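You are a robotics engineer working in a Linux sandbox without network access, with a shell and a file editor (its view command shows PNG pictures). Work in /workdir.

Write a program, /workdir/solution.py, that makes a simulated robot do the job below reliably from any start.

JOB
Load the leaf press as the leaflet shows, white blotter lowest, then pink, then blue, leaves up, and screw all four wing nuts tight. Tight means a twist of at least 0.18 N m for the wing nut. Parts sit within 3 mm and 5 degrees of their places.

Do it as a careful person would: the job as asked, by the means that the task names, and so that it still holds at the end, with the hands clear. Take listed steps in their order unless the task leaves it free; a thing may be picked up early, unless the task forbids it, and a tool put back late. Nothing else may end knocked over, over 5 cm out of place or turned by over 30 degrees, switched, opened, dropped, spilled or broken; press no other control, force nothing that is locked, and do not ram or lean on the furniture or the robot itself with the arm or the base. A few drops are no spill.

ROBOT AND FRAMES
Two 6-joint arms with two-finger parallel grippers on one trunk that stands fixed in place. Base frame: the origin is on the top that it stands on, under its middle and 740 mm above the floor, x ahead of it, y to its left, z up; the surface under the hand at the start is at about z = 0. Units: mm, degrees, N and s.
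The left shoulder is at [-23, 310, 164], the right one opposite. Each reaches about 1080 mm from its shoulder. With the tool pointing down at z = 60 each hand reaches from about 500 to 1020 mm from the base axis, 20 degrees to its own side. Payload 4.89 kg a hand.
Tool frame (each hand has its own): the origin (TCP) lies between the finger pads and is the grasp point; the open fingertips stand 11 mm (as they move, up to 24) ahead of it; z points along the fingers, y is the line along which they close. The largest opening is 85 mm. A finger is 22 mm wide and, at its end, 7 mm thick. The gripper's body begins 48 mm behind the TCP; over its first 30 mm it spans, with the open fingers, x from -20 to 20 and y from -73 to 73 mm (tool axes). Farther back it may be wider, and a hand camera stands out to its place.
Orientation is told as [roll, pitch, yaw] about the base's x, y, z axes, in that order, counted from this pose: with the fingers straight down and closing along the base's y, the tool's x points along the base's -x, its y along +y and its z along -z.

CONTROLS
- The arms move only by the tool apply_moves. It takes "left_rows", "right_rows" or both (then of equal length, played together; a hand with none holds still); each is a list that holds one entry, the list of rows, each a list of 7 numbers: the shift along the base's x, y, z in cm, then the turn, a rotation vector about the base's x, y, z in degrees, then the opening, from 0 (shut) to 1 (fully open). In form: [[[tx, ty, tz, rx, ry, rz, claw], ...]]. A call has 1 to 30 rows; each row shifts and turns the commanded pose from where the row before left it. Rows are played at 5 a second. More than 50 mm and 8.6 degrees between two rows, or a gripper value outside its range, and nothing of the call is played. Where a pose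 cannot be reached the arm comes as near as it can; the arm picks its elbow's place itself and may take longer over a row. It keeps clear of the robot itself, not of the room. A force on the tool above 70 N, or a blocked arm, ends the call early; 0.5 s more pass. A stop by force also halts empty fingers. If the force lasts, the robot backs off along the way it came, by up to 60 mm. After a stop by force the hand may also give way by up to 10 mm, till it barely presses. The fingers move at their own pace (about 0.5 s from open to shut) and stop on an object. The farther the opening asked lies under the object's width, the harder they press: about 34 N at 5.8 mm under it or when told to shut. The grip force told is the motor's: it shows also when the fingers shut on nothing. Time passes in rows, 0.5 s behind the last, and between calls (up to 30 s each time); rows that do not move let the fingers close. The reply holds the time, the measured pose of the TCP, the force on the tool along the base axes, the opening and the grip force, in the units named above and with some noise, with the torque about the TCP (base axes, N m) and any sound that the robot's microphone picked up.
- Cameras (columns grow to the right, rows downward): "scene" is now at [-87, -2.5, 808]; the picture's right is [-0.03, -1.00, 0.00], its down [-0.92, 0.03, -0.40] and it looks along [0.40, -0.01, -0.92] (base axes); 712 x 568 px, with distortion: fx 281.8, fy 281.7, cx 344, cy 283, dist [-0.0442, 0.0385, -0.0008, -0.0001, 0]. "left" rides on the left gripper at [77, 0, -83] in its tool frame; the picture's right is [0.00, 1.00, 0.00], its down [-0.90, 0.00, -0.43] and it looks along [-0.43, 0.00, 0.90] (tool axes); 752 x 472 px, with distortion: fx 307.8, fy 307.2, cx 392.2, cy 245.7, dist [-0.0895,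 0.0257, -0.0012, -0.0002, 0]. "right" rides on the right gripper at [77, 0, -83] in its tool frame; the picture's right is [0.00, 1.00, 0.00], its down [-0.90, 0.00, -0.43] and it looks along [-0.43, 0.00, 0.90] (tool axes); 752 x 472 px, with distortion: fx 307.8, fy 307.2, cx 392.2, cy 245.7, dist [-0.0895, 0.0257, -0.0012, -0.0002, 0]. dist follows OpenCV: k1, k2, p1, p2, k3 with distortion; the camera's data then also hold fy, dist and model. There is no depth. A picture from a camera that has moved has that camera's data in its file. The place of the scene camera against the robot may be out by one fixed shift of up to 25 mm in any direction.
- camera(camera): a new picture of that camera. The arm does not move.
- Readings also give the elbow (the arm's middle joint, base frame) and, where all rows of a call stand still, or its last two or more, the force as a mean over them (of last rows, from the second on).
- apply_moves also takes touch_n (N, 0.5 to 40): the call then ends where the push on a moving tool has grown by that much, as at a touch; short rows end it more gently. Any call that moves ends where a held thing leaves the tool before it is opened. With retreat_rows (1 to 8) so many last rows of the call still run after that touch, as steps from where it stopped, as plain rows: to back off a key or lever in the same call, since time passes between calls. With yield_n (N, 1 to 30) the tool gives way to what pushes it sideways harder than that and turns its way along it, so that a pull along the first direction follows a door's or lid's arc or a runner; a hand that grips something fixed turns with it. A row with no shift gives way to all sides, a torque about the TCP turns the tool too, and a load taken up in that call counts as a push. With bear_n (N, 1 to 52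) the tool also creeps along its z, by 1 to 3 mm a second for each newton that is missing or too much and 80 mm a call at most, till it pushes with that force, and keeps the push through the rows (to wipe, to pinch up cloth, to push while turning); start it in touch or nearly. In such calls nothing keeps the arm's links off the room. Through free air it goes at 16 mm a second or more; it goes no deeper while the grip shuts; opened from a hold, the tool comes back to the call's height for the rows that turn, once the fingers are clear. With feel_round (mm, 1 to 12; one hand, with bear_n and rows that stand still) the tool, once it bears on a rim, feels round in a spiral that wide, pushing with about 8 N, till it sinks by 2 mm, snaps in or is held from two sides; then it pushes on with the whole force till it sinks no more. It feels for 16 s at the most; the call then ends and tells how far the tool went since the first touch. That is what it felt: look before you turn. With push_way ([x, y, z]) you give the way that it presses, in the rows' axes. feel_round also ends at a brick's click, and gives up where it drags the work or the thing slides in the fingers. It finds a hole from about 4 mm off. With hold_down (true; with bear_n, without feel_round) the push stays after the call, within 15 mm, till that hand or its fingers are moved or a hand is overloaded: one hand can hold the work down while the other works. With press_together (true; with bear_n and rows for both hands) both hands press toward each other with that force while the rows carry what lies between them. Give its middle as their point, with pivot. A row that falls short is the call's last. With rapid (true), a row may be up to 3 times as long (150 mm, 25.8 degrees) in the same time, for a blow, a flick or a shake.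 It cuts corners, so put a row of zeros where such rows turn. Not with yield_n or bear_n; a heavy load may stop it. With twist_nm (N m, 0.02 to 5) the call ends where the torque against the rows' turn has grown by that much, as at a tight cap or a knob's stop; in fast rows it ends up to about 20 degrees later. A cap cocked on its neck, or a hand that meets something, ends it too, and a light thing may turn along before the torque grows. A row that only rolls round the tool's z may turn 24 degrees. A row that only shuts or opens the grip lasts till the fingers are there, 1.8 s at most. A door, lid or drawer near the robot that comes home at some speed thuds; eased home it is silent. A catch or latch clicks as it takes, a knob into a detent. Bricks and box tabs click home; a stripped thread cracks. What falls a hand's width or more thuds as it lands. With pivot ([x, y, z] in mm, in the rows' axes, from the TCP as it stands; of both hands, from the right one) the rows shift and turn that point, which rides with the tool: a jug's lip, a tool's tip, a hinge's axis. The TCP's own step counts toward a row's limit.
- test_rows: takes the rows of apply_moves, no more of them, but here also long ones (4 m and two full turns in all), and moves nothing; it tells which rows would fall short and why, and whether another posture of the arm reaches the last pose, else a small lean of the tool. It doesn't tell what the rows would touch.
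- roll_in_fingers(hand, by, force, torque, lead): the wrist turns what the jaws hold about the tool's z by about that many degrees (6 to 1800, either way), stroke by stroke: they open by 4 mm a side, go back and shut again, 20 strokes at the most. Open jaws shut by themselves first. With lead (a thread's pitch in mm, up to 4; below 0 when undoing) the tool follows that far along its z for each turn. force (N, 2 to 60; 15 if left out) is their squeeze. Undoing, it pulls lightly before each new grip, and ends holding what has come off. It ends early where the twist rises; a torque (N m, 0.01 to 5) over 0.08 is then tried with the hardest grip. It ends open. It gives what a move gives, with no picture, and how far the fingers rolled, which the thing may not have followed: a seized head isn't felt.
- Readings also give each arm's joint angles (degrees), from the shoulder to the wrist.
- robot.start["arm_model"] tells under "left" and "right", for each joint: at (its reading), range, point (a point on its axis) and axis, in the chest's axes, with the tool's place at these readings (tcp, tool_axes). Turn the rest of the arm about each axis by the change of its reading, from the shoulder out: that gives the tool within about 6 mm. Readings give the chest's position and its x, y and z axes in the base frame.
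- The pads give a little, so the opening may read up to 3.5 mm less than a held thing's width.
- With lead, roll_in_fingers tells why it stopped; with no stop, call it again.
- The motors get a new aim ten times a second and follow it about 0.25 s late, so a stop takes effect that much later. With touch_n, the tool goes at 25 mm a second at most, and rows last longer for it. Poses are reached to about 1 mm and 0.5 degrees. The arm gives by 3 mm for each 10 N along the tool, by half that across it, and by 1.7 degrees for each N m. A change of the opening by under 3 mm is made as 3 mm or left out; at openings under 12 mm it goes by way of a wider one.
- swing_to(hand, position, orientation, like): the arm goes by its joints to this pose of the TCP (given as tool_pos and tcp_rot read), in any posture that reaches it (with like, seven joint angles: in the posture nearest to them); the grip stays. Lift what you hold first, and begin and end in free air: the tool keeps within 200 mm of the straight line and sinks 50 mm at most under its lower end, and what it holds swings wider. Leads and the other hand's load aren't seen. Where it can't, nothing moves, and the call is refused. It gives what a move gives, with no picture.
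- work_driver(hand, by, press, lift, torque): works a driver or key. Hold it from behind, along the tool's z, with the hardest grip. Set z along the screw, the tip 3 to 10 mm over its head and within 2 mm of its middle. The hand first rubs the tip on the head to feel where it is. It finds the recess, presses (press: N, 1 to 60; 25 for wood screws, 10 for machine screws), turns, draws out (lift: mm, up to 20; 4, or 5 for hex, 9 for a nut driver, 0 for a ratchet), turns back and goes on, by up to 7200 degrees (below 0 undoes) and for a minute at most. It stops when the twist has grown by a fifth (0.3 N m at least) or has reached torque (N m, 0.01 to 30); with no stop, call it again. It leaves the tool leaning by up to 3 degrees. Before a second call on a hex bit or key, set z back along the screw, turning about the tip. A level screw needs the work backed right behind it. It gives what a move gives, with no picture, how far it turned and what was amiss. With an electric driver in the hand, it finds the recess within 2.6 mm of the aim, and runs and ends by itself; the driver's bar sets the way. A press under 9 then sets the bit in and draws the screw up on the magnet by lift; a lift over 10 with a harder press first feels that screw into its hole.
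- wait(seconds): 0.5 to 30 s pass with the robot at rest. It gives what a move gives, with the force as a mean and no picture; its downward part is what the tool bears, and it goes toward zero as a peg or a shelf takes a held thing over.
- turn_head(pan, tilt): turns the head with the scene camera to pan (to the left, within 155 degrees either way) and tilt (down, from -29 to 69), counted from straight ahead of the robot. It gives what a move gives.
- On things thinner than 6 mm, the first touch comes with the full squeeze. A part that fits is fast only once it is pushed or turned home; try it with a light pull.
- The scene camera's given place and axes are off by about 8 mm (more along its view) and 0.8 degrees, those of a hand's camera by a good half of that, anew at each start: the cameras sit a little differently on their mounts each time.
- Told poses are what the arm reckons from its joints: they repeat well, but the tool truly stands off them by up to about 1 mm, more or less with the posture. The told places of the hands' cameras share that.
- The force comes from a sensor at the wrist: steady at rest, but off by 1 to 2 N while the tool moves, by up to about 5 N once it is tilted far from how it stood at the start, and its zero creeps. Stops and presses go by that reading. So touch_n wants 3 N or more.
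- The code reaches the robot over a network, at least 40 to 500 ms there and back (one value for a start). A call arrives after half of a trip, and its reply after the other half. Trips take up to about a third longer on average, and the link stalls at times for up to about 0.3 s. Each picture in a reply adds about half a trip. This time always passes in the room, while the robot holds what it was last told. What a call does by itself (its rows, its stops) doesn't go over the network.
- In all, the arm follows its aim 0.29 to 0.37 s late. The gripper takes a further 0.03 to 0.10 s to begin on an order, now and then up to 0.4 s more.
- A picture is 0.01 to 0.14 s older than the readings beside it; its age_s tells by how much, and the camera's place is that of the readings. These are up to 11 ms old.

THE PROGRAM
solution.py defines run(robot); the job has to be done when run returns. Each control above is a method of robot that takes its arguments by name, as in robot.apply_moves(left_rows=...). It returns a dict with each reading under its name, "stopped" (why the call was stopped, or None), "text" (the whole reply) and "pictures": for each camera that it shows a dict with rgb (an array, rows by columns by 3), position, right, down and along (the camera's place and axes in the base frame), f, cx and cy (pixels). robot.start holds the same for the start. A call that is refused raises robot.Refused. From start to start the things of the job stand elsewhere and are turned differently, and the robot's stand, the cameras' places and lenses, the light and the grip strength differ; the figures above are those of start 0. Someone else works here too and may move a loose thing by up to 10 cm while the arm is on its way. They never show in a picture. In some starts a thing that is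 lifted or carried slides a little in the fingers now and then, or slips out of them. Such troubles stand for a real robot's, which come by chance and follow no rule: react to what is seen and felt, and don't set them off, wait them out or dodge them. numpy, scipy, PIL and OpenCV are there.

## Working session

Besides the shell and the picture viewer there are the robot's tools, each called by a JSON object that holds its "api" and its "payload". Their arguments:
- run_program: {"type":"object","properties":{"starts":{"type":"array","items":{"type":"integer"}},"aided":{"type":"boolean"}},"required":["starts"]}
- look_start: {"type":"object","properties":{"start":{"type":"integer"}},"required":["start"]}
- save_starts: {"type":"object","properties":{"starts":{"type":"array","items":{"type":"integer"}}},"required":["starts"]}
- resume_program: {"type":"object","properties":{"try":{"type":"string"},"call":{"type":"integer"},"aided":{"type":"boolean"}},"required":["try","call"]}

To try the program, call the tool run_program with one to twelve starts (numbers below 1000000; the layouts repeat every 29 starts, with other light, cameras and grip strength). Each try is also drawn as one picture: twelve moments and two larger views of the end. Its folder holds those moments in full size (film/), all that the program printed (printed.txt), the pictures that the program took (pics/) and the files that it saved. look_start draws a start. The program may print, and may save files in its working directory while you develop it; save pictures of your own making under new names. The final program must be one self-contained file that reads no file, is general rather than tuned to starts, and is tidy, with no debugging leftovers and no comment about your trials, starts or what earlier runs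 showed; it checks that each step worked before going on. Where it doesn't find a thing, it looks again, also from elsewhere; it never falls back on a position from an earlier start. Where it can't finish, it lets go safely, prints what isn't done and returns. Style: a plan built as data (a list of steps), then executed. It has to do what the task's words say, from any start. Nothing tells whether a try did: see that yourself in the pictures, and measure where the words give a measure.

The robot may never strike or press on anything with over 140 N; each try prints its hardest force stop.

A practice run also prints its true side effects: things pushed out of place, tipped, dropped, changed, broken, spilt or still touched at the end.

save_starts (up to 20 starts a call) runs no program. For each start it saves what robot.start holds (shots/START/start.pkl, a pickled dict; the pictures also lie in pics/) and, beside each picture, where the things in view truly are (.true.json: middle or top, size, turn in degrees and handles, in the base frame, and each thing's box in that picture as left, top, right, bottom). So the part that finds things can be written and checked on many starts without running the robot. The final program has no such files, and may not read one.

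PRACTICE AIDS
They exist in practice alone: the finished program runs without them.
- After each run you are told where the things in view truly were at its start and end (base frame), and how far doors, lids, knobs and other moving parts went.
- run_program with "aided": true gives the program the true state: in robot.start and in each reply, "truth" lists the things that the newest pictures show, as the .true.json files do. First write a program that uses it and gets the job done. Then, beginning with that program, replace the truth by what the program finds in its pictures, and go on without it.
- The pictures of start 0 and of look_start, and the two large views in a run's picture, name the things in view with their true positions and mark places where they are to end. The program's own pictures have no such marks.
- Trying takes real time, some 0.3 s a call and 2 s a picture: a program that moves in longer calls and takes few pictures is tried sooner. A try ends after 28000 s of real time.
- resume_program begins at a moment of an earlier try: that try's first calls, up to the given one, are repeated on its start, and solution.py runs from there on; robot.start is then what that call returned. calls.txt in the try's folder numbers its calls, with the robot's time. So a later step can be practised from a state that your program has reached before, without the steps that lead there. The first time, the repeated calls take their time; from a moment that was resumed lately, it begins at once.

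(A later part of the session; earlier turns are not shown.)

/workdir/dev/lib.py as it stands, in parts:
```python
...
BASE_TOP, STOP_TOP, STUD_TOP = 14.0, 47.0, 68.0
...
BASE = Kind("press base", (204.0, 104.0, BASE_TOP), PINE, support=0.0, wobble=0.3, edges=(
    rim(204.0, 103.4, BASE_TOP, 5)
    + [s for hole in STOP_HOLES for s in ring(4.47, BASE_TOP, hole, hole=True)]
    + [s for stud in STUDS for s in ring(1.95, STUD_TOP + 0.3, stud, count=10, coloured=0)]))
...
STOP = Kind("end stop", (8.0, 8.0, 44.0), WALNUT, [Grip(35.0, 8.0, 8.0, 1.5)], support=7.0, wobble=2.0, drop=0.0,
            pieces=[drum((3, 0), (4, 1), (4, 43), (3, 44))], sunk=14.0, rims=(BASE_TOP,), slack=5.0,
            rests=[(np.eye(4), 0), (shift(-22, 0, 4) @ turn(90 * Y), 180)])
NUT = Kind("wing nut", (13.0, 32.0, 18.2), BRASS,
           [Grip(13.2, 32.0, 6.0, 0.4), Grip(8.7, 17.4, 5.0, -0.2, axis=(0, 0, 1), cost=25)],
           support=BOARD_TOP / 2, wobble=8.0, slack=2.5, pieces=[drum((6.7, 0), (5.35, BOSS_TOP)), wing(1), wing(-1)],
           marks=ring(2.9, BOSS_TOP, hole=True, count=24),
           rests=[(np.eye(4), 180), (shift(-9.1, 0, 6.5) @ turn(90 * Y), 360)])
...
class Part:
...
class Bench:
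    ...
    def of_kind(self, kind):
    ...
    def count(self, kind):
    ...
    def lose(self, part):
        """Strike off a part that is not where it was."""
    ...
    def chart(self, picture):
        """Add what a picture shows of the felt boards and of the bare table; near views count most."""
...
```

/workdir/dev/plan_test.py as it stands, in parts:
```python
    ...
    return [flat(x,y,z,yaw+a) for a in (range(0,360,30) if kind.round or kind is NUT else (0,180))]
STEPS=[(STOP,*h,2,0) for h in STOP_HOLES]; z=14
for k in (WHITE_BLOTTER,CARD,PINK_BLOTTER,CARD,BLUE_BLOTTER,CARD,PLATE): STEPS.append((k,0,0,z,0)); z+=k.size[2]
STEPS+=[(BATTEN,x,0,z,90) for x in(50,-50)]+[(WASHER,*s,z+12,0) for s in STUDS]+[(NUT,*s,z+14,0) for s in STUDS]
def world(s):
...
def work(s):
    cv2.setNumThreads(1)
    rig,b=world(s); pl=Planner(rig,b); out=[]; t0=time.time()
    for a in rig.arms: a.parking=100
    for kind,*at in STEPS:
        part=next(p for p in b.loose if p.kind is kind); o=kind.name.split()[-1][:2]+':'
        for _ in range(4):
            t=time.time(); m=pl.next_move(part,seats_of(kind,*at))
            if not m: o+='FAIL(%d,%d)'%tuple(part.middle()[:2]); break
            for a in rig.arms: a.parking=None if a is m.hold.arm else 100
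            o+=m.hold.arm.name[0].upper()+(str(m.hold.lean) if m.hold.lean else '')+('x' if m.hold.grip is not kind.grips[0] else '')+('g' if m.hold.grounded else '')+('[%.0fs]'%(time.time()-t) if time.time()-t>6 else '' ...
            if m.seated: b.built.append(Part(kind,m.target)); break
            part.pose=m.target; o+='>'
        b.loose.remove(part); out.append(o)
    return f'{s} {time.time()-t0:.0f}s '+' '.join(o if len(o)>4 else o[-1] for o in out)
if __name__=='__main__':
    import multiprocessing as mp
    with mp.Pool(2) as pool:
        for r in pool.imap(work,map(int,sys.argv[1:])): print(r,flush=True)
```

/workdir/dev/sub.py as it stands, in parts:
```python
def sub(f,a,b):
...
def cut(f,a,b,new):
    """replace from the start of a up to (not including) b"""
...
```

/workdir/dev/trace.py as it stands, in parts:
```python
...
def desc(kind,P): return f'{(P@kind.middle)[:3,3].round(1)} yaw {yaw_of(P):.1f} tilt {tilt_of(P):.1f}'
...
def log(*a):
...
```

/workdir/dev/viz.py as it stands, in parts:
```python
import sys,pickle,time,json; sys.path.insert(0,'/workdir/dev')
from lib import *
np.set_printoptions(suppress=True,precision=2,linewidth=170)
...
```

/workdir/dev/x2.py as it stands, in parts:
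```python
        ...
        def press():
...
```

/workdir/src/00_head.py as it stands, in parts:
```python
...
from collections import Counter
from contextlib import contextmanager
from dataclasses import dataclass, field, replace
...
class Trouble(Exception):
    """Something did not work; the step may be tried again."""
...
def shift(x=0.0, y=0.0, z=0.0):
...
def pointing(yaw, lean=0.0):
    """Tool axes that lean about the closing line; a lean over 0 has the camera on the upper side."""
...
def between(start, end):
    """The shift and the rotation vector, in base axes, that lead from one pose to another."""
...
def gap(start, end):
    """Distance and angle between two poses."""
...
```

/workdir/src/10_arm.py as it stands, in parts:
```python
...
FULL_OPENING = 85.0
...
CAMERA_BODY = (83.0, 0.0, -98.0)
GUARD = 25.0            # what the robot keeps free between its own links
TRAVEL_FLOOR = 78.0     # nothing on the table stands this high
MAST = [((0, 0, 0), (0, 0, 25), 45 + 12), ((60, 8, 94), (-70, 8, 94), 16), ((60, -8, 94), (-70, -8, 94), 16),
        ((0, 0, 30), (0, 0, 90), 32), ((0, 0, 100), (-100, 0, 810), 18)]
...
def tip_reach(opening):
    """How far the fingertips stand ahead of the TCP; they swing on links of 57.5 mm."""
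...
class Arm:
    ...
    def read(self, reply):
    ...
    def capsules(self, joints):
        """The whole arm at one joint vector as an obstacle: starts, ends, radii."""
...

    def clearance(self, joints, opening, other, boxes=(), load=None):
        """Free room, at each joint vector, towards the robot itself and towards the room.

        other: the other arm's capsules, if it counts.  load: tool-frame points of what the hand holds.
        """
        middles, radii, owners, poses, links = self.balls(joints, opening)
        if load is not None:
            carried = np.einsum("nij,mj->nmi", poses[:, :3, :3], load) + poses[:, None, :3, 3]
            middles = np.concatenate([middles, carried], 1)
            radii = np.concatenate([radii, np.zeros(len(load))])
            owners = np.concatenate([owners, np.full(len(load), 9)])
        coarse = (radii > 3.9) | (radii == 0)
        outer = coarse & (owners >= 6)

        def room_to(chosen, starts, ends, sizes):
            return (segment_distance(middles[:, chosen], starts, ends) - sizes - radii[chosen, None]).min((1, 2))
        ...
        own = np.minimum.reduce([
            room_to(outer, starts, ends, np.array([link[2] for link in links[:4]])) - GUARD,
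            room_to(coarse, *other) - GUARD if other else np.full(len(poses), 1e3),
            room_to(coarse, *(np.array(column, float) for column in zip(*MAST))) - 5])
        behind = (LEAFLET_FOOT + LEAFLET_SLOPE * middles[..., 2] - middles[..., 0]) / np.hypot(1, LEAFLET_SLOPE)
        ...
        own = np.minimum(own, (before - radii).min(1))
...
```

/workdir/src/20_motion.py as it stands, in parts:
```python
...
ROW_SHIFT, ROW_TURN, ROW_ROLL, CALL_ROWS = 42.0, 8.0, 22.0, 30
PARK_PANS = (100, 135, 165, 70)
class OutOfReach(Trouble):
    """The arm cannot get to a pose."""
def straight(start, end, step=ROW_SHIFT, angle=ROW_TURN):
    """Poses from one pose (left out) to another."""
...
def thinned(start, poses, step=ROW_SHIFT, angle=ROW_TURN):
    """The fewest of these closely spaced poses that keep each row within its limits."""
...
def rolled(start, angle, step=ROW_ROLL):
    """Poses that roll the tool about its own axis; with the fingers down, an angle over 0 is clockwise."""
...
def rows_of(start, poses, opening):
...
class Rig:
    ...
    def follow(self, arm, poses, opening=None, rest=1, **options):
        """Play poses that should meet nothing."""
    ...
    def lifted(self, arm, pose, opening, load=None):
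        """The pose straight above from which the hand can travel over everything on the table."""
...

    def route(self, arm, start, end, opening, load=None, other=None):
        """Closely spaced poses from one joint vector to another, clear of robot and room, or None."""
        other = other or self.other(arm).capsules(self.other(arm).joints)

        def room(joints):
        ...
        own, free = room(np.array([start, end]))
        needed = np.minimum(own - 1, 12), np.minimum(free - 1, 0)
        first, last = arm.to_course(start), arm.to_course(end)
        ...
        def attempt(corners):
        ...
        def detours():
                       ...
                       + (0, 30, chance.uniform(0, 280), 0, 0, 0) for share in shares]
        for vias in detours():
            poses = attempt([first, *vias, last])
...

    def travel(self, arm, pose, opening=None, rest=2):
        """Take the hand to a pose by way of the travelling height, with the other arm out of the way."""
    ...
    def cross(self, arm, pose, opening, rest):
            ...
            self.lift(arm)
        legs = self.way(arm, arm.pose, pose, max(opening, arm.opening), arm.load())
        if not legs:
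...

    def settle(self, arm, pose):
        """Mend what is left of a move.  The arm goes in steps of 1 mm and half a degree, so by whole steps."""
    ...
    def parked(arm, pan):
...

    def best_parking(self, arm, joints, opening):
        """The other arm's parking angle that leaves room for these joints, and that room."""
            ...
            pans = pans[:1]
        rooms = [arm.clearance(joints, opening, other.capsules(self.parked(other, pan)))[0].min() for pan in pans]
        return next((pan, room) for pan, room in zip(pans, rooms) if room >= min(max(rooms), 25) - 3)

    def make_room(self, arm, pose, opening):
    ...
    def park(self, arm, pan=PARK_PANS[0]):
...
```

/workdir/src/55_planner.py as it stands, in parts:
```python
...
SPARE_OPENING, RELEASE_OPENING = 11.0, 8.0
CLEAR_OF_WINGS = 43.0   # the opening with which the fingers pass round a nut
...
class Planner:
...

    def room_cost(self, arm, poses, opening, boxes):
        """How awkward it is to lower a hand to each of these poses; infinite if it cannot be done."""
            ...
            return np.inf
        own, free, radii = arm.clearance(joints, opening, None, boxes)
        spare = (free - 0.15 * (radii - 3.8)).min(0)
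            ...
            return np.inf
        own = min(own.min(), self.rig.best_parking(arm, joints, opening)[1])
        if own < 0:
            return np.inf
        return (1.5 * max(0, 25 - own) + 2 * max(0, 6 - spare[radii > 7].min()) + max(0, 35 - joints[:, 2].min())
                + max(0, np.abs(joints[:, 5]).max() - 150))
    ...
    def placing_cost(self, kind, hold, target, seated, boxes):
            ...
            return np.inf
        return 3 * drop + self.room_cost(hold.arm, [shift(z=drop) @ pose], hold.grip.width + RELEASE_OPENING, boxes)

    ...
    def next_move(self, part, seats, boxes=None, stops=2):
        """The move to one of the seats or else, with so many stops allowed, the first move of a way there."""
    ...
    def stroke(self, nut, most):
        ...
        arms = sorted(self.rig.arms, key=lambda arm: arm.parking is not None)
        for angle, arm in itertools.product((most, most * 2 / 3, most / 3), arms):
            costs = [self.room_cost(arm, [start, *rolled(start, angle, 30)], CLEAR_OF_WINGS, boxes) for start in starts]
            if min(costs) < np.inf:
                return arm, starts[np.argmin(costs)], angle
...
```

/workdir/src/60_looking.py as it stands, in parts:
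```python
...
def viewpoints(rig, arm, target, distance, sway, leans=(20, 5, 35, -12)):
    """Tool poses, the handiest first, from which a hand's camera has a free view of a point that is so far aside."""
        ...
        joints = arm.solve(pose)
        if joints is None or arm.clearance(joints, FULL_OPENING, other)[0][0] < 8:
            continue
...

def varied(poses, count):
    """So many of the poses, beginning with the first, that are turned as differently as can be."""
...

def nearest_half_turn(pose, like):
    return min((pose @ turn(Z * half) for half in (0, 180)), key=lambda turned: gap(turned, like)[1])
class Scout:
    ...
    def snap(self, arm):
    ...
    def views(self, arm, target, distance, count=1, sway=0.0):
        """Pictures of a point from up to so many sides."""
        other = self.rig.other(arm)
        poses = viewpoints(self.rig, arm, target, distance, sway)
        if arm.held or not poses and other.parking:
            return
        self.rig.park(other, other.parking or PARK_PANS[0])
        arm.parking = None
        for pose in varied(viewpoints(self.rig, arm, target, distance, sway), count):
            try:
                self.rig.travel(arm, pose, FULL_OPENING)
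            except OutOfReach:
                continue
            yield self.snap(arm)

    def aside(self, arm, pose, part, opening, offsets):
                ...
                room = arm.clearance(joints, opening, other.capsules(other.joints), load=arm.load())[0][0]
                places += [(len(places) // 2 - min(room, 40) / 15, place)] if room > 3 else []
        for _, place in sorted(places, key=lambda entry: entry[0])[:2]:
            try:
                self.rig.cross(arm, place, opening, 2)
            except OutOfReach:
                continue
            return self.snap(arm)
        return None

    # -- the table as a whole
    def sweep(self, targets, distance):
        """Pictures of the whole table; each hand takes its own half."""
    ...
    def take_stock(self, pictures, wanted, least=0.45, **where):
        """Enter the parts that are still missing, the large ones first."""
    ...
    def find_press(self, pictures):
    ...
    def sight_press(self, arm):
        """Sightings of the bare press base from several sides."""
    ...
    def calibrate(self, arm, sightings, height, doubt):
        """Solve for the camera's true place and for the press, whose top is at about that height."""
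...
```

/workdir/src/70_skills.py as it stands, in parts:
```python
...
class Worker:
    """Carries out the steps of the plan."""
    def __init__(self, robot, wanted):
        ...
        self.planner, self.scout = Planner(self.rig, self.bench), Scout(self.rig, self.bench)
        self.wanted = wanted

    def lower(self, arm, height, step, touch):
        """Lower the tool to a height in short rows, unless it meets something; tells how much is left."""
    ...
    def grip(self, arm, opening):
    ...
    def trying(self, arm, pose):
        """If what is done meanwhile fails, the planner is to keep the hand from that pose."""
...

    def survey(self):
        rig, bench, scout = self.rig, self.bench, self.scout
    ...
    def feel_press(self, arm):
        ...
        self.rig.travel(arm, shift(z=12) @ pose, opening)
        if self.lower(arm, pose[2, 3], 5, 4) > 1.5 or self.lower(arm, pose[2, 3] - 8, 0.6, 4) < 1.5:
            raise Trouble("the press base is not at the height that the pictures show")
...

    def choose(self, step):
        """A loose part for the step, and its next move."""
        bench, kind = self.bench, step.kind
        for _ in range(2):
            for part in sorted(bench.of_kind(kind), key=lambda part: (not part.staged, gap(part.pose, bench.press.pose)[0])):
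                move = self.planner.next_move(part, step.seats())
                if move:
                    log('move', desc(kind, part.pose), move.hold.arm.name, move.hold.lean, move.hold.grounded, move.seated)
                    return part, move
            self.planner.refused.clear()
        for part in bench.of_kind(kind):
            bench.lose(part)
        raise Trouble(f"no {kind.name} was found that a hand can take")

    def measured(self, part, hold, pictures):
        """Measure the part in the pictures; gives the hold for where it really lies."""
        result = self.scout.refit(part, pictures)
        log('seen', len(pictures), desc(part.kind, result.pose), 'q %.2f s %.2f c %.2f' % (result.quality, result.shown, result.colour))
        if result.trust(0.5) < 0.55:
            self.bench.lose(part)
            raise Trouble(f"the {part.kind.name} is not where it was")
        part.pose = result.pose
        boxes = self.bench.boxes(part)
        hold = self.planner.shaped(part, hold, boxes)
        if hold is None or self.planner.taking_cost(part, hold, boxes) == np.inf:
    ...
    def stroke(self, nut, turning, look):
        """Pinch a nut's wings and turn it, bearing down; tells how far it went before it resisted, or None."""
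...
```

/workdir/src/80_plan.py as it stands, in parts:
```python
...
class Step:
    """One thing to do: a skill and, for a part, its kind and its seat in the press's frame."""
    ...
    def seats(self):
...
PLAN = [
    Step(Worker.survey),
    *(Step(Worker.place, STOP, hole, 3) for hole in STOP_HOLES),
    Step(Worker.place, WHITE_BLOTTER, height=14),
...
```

```bash
cd /workdir; cat > /tmp/e.py <<'EOF'
from sub import *
sub('10_arm.py',"GUARD = 25.0            # what the robot keeps free between its own links\n","GUARD, SAFE_GUARD = 10.0, 42.0      # the robot keeps a gap between its own links that lies between these\n")
sub('10_arm.py',"boxes=(), load=None):","boxes=(), load=None, guard=GUARD):")
sub('10_arm.py',"links[:4]])) - GUARD,","links[:4]])) - guard,")
sub('10_arm.py',"room_to(coarse, *other) - GUARD if","room_to(coarse, *other) - guard if")
sub('10_arm.py',"zip(*MAST))) - 5])","zip(*MAST))) - max(5, guard - 20)])")
sub('20_motion.py','''    def route(self, arm, start, end, opening, load=None, other=None):
        """Closely spaced poses from one joint vector to another, clear of robot and room, or None."""
        other = other or self.other(arm).capsules(self.other(arm).joints)
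''','''    def routes(self, arm, start, end, opening):
        """Lists of closely spaced poses from one joint vector to another, clear of robot and room."""
        other, load = self.other(arm).capsules(self.other(arm).joints), arm.load()
''')
sub('20_motion.py',"np.minimum(own - 1, 12)","np.minimum(own - 1, 27)")
cut('20_motion.py','        for vias in detours():','    def travel(','''        return filter(None, (attempt([first, *vias, last]) for vias in detours()))

    def agrees(self, arm, poses):
        """Ask the robot whether it can take a hand through these poses."""
        rows = rows_of(arm.pose, poses[::-len(poses) // CALL_ROWS][::-1], arm.asked)
        return "fall short" not in self.robot.test_rows(**{arm.name + "_rows": [rows]})["text"]

    def way(self, arm, pose, opening):
        """Poses that take a hand up, over and down again to a pose."""
        opening = max(opening, arm.opening)
        above = [self.lifted(arm, place, opening, arm.load()) for place in (arm.pose, pose)]
        start, end = map(arm.solve, above)
        if start is None or gap(arm.pose, above[0])[0] < 1:
            start, above[0] = arm.joints, arm.pose
        for over in itertools.islice([] if end is None else self.routes(arm, start, end, opening), 4):
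            poses = [arm.pose]
            for leg in (straight(arm.pose, above[0], 10), over, straight(above[1], pose, 10)):
                if any(gap(poses[-1], step)[0] > 0.5 or gap(poses[-1], step)[1] > 0.3 for step in leg):
                    poses += thinned(poses[-1], leg) + leg[-1:]
            if self.agrees(arm, poses):
                return poses[1:-1]
        raise OutOfReach(f"there is no clear way for the {arm.name} hand")

''')
cut('20_motion.py','        legs = self.way(arm, arm.pose','    def settle(','''        self.follow(arm, self.way(arm, pose, opening), opening, rest)

''')
sub('20_motion.py',"def best_parking(self, arm, joints, opening):","def best_parking(self, arm, joints, opening, guard=GUARD):")
sub('20_motion.py',"rooms = [arm.clearance(joints, opening, other.capsules(self.parked(other, pan)))[0].min() for pan in pans]","rooms = [arm.clearance(joints, opening, other.capsules(self.parked(other, pan)), guard=guard)[0].min()\n                 for pan in pans]")
sub('20_motion.py',"min(max(rooms), 25) - 3","min(max(rooms), 50 - guard) - 3")
sub('55_planner.py',"def room_cost(self, arm, poses, opening, boxes):","def room_cost(self, arm, poses, opening, boxes, guard=GUARD):")
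sub('55_planner.py',"arm.clearance(joints, opening, None, boxes)","arm.clearance(joints, opening, None, boxes, guard=guard)")
sub('55_planner.py',"best_parking(arm, joints, opening)[1]","best_parking(arm, joints, opening, guard)[1]")
sub('55_planner.py',"1.5 * max(0, 25 - own)","2 * max(0, 50 - guard - own)")
sub('55_planner.py',"        return 3 * drop + self.room_cost(hold.arm, [shift(z=drop) @ pose], hold.grip.width + RELEASE_OPENING, boxes)","        opening = hold.grip.width + RELEASE_OPENING\n        return 3 * drop + self.room_cost(hold.arm, [shift(z=drop) @ pose], opening, boxes, SAFE_GUARD)")
sub('55_planner.py',"""        for angle, arm in itertools.product((most, most * 2 / 3, most / 3), arms):
            costs = [self.room_cost(arm, [start, *rolled(start, angle, 30)], CLEAR_OF_WINGS, boxes) for start in starts]
""","""        for guard, angle, arm in itertools.product((SAFE_GUARD, GUARD), (most, most * 2 / 3, most / 3), arms):
            costs = [self.room_cost(arm, [start, *rolled(start, angle, 30)], CLEAR_OF_WINGS, boxes, guard)
                     for start in starts]
""")
sub('60_looking.py',"other)[0][0] < 8:","other)[0][0] < 25:")
sub('60_looking.py',"min(room, 40) / 15, place)] if room > 3 else []","min(room, 55) / 15, place)] if room > 5 else []")
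sub('60_looking.py',"key=lambda entry: entry[0])[:2]:","key=lambda entry: entry[0]):")
sub('60_looking.py',"""        for pose in varied(viewpoints(self.rig, arm, target, distance, sway), count):
            try:
                self.rig.travel(arm, pose, FULL_OPENING)
            except OutOfReach:
                continue
            yield self.snap(arm)
""","""        poses, taken = viewpoints(self.rig, arm, target, distance, sway), []
        for _ in range(min(count + 4, len(poses))):
            pose = max(poses, key=lambda pose: min([gap(pose, earlier)[1] for earlier in taken], default=0))
            poses = [other for other in poses if other is not pose]
            with suppress(OutOfReach):
                self.rig.travel(arm, pose, FULL_OPENING)
                taken.append(pose)
                yield self.snap(arm)
            if len(taken) == count:
                return
""")
sub('60_looking.py',"""        poses = viewpoints(self.rig, arm, target, distance, sway)
        if arm.held or not poses and other.parking:
            return
        self.rig.park(other, other.parking or PARK_PANS[0])
        arm.parking = None
""","""        if arm.held or np.linalg.norm(target - arm.root) > 1100:
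            return
        self.rig.park(other, other.parking or PARK_PANS[0])
""")
sub('60_looking.py','"""Pictures of a point from up to so many sides."""','"""Pictures of a point from up to so many sides, which differ as much as they can."""')
cut('60_looking.py','def varied(','def nearest_half_turn','')
sub('60_looking.py',"""            try:
                self.rig.cross(arm, place, opening, 2)
            except OutOfReach:
                continue
            return self.snap(arm)
""","""            with suppress(OutOfReach):
                self.rig.cross(arm, place, opening, 2)
                return self.snap(arm)
""")
sub('00_head.py',"import contextmanager","import contextmanager, suppress")
cut('70_skills.py','    def survey(self):','        if self.lower(arm, pose[2, 3], 5, 4) > 1.5','''    def find_press(self):
        self.overview = self.scout.sweep(*next(self.scout.sweeps))
        self.scout.find_press(self.overview)

    def calibrate_cameras(self):
        """Find where each hand's camera truly sits, from views of the press base and from its height as felt."""
        bench, scout = self.bench, self.scout
        for arm in sorted(self.rig.arms, key=lambda arm: arm.parking is not None):
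            if not arm.calibrated:
                sightings = scout.sight_press(arm)
                scout.calibrate(arm, sightings, BASE_TOP, 1.0)
                height = self.feel_press(arm)
                scout.calibrate(arm, sightings, *((BASE_TOP, 0.5) if height is None else (height, 0.02)))
                arm.calibrated = True
                log('eye', arm.name, *[v.round(2) for v in between(np.eye(4), arm.eye)], desc(BASE, bench.press.pose))

    def find_parts(self):
        for picture in self.overview:
            self.bench.chart(picture)
        self.scout.take_stock(self.overview, self.wanted)
        log('found', {kind.name: self.bench.count(kind) - n for kind, n in self.wanted.items() if self.bench.count(kind) != n})

    def feel_press(self, arm):
        """The height of the press base's top as the fingertips feel it, or None if the hand has no room there."""
        opening, boxes = 12.0, self.bench.boxes()
        poses = [self.bench.press.pose @ shift(x, y, BASE_TOP + 3 + tip_reach(opening)) @ pointing(yaw)
                 for x, y in ((0, 0), (0, 34), (0, -34), (84, 26), (84, -26), (-84, 26), (-84, -26)) for yaw in (0, 180)]
        costs = [self.planner.room_cost(arm, [shift(z=2) @ pose], opening, boxes, SAFE_GUARD) for pose in poses]
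        if min(costs) == np.inf:
            return None
        pose = poses[np.argmin(np.ceil(np.divide(costs, 10)))]
        with self.trying(arm, pose):
            self.rig.travel(arm, shift(z=12) @ pose, opening)
''')
sub('70_skills.py',"        self.wanted = wanted\n","        self.wanted = wanted        # how many parts there are of each kind\n        self.overview = []          # pictures of the whole table\n")
cut('70_skills.py','    def choose(self, step):','    def measured(','''    def choose(self, step):
        """A loose part for the step, and its next move."""
        bench, kind = self.bench, step.kind
        for _ in range(2):
            for part in sorted(bench.of_kind(kind), key=lambda part: (not part.staged, gap(part.pose, bench.press.pose)[0])):
                while move := self.planner.next_move(part, step.seats()):
                    log('move', desc(kind, part.pose), move.hold.arm.name, move.hold.lean, move.hold.grounded, move.seated)
                    if self.gets_to(move.hold.arm, part.pose @ move.hold.tool, move.hold.grip.width + SPARE_OPENING):
                        return part, move
                    log('vetoed')
            self.planner.refused.clear()
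        for part in bench.of_kind(kind):
            bench.lose(part)
        raise Trouble(f"no {kind.name} was found that a hand can take")

    def gets_to(self, arm, pose, opening):
        """Make room for a hand, and ask the robot whether it can get to a pose."""
        with suppress(OutOfReach), self.trying(arm, pose):
            self.rig.make_room(arm, pose, opening)
            self.rig.way(arm, pose, opening)
            return True
        return False

''')
sub('80_plan.py',"    Step(Worker.survey),\n","    Step(Worker.find_press),\n    Step(Worker.calibrate_cameras),\n    Step(Worker.find_parts),\n")
s=open('/workdir/dev/plan_test.py').read()
s=s.replace("[(STOP,*h,2,0)","[(STOP,*h,3,0)").replace("(NUT,*s,z+14,0)","(NUT,*s,63,0)")
s=s.replace("if m.seated: b.built.append(Part(kind,m.target)); break","""if m.seated:
                b.built.append(Part(kind,m.target))
                if kind is NUT:
                    b.built[-1].pose=shift(z=-5)@m.target
                    try: ar,_,an=pl.stroke(b.built[-1],180); o+='/'+ar.name[0]+('' if an==180 else str(int(an)))
                    except Trouble: o+='/NOSTROKE'
                break""")
open('/workdir/dev/plan_test.py','w').write(s)
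EOF
dev/py /tmp/e.py; dev/build.sh dev/trace.py dev/r1.py; nproc; sed -i 's/^from lib import \*/from lib import *\nimport lib; lib.log=lambda *a: None/' dev/viz.py; time dev/py dev/plan_test.py $(seq 0 28) | cut -c1-250
```

```text
2
0 17s L L L L L L L R R R ba:L-10 L wa:L-10 wa:L-18 R nu:L-32>L/l nu:L-32>L/l nu:R-32>L/l nu:R25>L/l
1 16s st:L10 st:L-18 L L L L L L L L ba:Lg wa:L25 wa:L25 L wa:L10 nu:L50>L/r nu:L50x>L-32>L/l nu:L-32>L/l nu:Lxg>L-32>L/l
2 19s L L L L L L L R R ba:R-10 ba:Lg L wa:L10 R R nu:R50>R/l nu:R-32>R/l nu:R-40>R/l nu:R-32>R/r
3 14s L st:L-10 L L L L L L L L ba:L10 wa:L25 wa:L18 L wa:L10 nu:L-32>L/r nu:L-32>L/l nu:R50>R/r nu:R-32>R/r
4 17s st:L-10 st:L10 bl:L25 R bl:L-18 R bl:L-18 R pl:L18 L L wa:L-25 wa:L25 wa:L18 wa:L10 nu:L50>R/r120 nu:R-32>R/r nu:R58>R/r nu:R50>R/r
5 20s L L L L L L L R R ba:L18 ba:FAIL(189,-485) L wa:L10 R R nu:R58>L/l nu:L-40>L/l nu:L>R-32>R/r nu:L-32>L/l
6 19s L st:L-10 L L L L L L L L ba:L40 wa:L25 wa:L18 wa:L10 L nu:L-32>L/l nu:L-32>L/l nu:L-32>L/l nu:L-32[6s]>R-32>R/r
7 17s st:L10 st:L-10 L L L L L L L L ba:Lg wa:L25 wa:L-25 wa:L18 L nu:Lxg>L-32>L/l nu:L-10>L-32>L/l nu:L58>L/l nu:L-32>L/l
8 16s L st:L-10 L L L L L L L L L wa:L-25 wa:L25 wa:L18 wa:L10 nu:L50>L/l nu:L-10>L-32>L/l nu:L18>L-32>L/l nu:L58>L/l
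9 30s L L L L L L L R R L ba:L-10 R R wa:R-10 R nu:R50>R/r nu:L-18x>L-32>L/l nu:R-40x>L-32>L/l nu:L-32x>L-32>L/l
10 18s L L L L L L L L R R ba:Lg wa:L-25 R wa:R-25 wa:R-18 nu:L-32>L/l nu:L-32>R/r nu:L-32>R/r nu:R-32>L/l
11 19s L L L L L L L R R R ba:R10 R R R wa:R-10 nu:L-32>L/l nu:L-32>L/l nu:R-32>R/r nu:R-25>L-32>L/l
12 25s L L L L L L L L R R ba:R-10 R wa:R-18 wa:L-32 wa:L40 nu:L>L-32>L/l nu:L-32>L/l nu:L>L-32>L/l nu:L-32>L/l
13 21s st:L10 st:L-10 L L L L L L L L L wa:L25 wa:L18 wa:L10 L nu:L-32>L/l nu:L-25>L-32>L/l nu:L-32>L/l nu:L32x>R-32>R/r
14 15s L st:L10 L L L L L L L ba:L40 ba:L10 wa:L25 wa:L18 L wa:L10 nu:L50>L/l nu:L-32>L/l nu:L-10>L-32>L/l nu:L-32>L/l
15 28s L L L R R R R R R R R R R R R nu:R58>L/l nu:R58>L/l nu:R[9s]>R-32>R/r nu:L/l
16 29s L L L L L L L L R L L R R wa:R-18 wa:R-18[6s] nu:L-32>L/l nu:L>L-32>L/l nu:Lxg>L-32>L/l nu:L-32>L/l
17 26s L L L R R R R R R R ba:Rg R R R R nu:R40x>R50>L/l nu:R32x>R50>L/l nu:R-40x>R50>L/l nu:R-32>L/l
18 21s st:L-18 st:L10 L L L L L L L ba:Lg ba:R-10 wa:L-25 L wa:L18 wa:L10 nu:R-32>R/r nu:R-10>R-32>R/r nu:R25>R-32>R/r nu:R-32>R/r
19 16s st:L10 st:L-10 L L L L L L L L ba:L18 wa:L25 wa:L18 wa:L10 L nu:L-32>L/r nu:L-40>L/r nu:L-32>L/l nu:Lxg>L-32>L/r
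20 22s st:L10 st:L-18 L L L L L L L L L wa:L32 wa:L25 wa:L18 L nu:L40>R-32>R/r nu:R-40>R/r nu:R25x>R-32>R/r nu:L50>L/l
21 28s st:L18 st:L-18 L L L L L L L ba:R10 R wa:L-25 wa:L25 wa:L18 L nu:L50>L/r nu:L32[6s]>R50>R/r nu:R-32>R/r nu:R50>R/r
22 18s st:L10 st:L-10 L L L L L L L R ba:R25 wa:L18 wa:L25 wa:L10 L nu:L25x>R-32>R/r nu:R-32>R/r nu:R-40>R/r nu:R-32>R/r
23 30s L L L L L L L R R ba:L-18 L wa:L10 wa:L-10 wa:L-18 R nu:R-25>R-32>R/r nu:L-10>L-40>L/r nu:R50>R/r nu:L/l
24 18s st:L10 st:L-18 L L L L L L L ba:L18 L wa:L18 wa:L25 L wa:L10 nu:R-32>R/r nu:R-32>R/r nu:L-32>L/l nu:L-32>L/l
25 21s L st:L-10 L L L L L L L L L wa:L25 wa:L18 L wa:L10 nu:L18x>R-32>R/r nu:R32x>R-32>R/r nu:R-18x>L-32>L/l nu:L-32>L/r
26 13s st:L10 st:L18 L L L L L L L L ba:Lg wa:L25 wa:L18 L wa:L10 nu:L58>L/r nu:L50>L/l nu:L50>L/r nu:L-32>L/l
27 24s L L L L L L L L R R L R wa:R-10 wa:R-25 wa:R-18 nu:R>R-32>R/r nu:R-32>R/r nu:L-32>L/l nu:L-18x>L-32>R/r
28 24s L L L L L L L L R R ba:Lg wa:L-18 R wa:R-25 wa:R-18 nu:Rx>L-32>L/l nu:L-32>L/l nu:Lxg>L-32>L/l nu:Lxg>L-32>R/r
real	5m31.351s
user	8m58.521s
sys	0m6.349s
```

```bash
cd /workdir && wc -l src/*.py solution.py && ls dev runs | head -120
```

```text
   107 src/00_head.py
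   198 src/10_arm.py
   221 src/20_motion.py
   165 src/30_parts.py
   352 src/40_vision.py
   140 src/50_bench.py
   168 src/55_planner.py
   243 src/60_looking.py
   413 src/70_skills.py
    54 src/80_plan.py
  2125 solution.py
  4186 total
dev:
build.sh
cal.py
cal_left.pkl
cal_right.pkl
d8.pkl
e1.py
e2.py
e3.py
e4.py
e5.py
e6.py
fitcol.py
guard.py
guard2.py
kin0.py
layouts.pkl
lg.sh
lib.py
mini.py
mk_truth.py
off.py
ov.py
ov2.py
plan_test.py
py
r1.py
r2.py
res.sh
shorts.txt
sub.py
trace.py
tri.py
truth.pkl
viz.py
x1.py
x2.py
x3.py

runs:
002_start1
004_start0
005_start0
006_start0
007_start0
008_start0
009_start0
009_start1
009_start4
010_start10
010_start11
010_start12
010_start13
010_start14
010_start2
010_start3
010_start5
010_start6
010_start7
010_start8
010_start9
011_start15
011_start16
011_start17
011_start18
011_start19
011_start20
011_start21
011_start22
011_start23
011_start24
011_start25
011_start26
012_start27
012_start28
013_start0
014_start0
015_start0
016_start0
017_start0
018_start0
019_start0
020_start0
021_start2
021_start3
022_start2
022_start3
023_start3
024_start3
025_start3
026_start3
027_start3
028_start2
028_start3
029_start2
029_start3
030_start3
031_start3
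032_start3
033_start4
034_start4
035_start4
```

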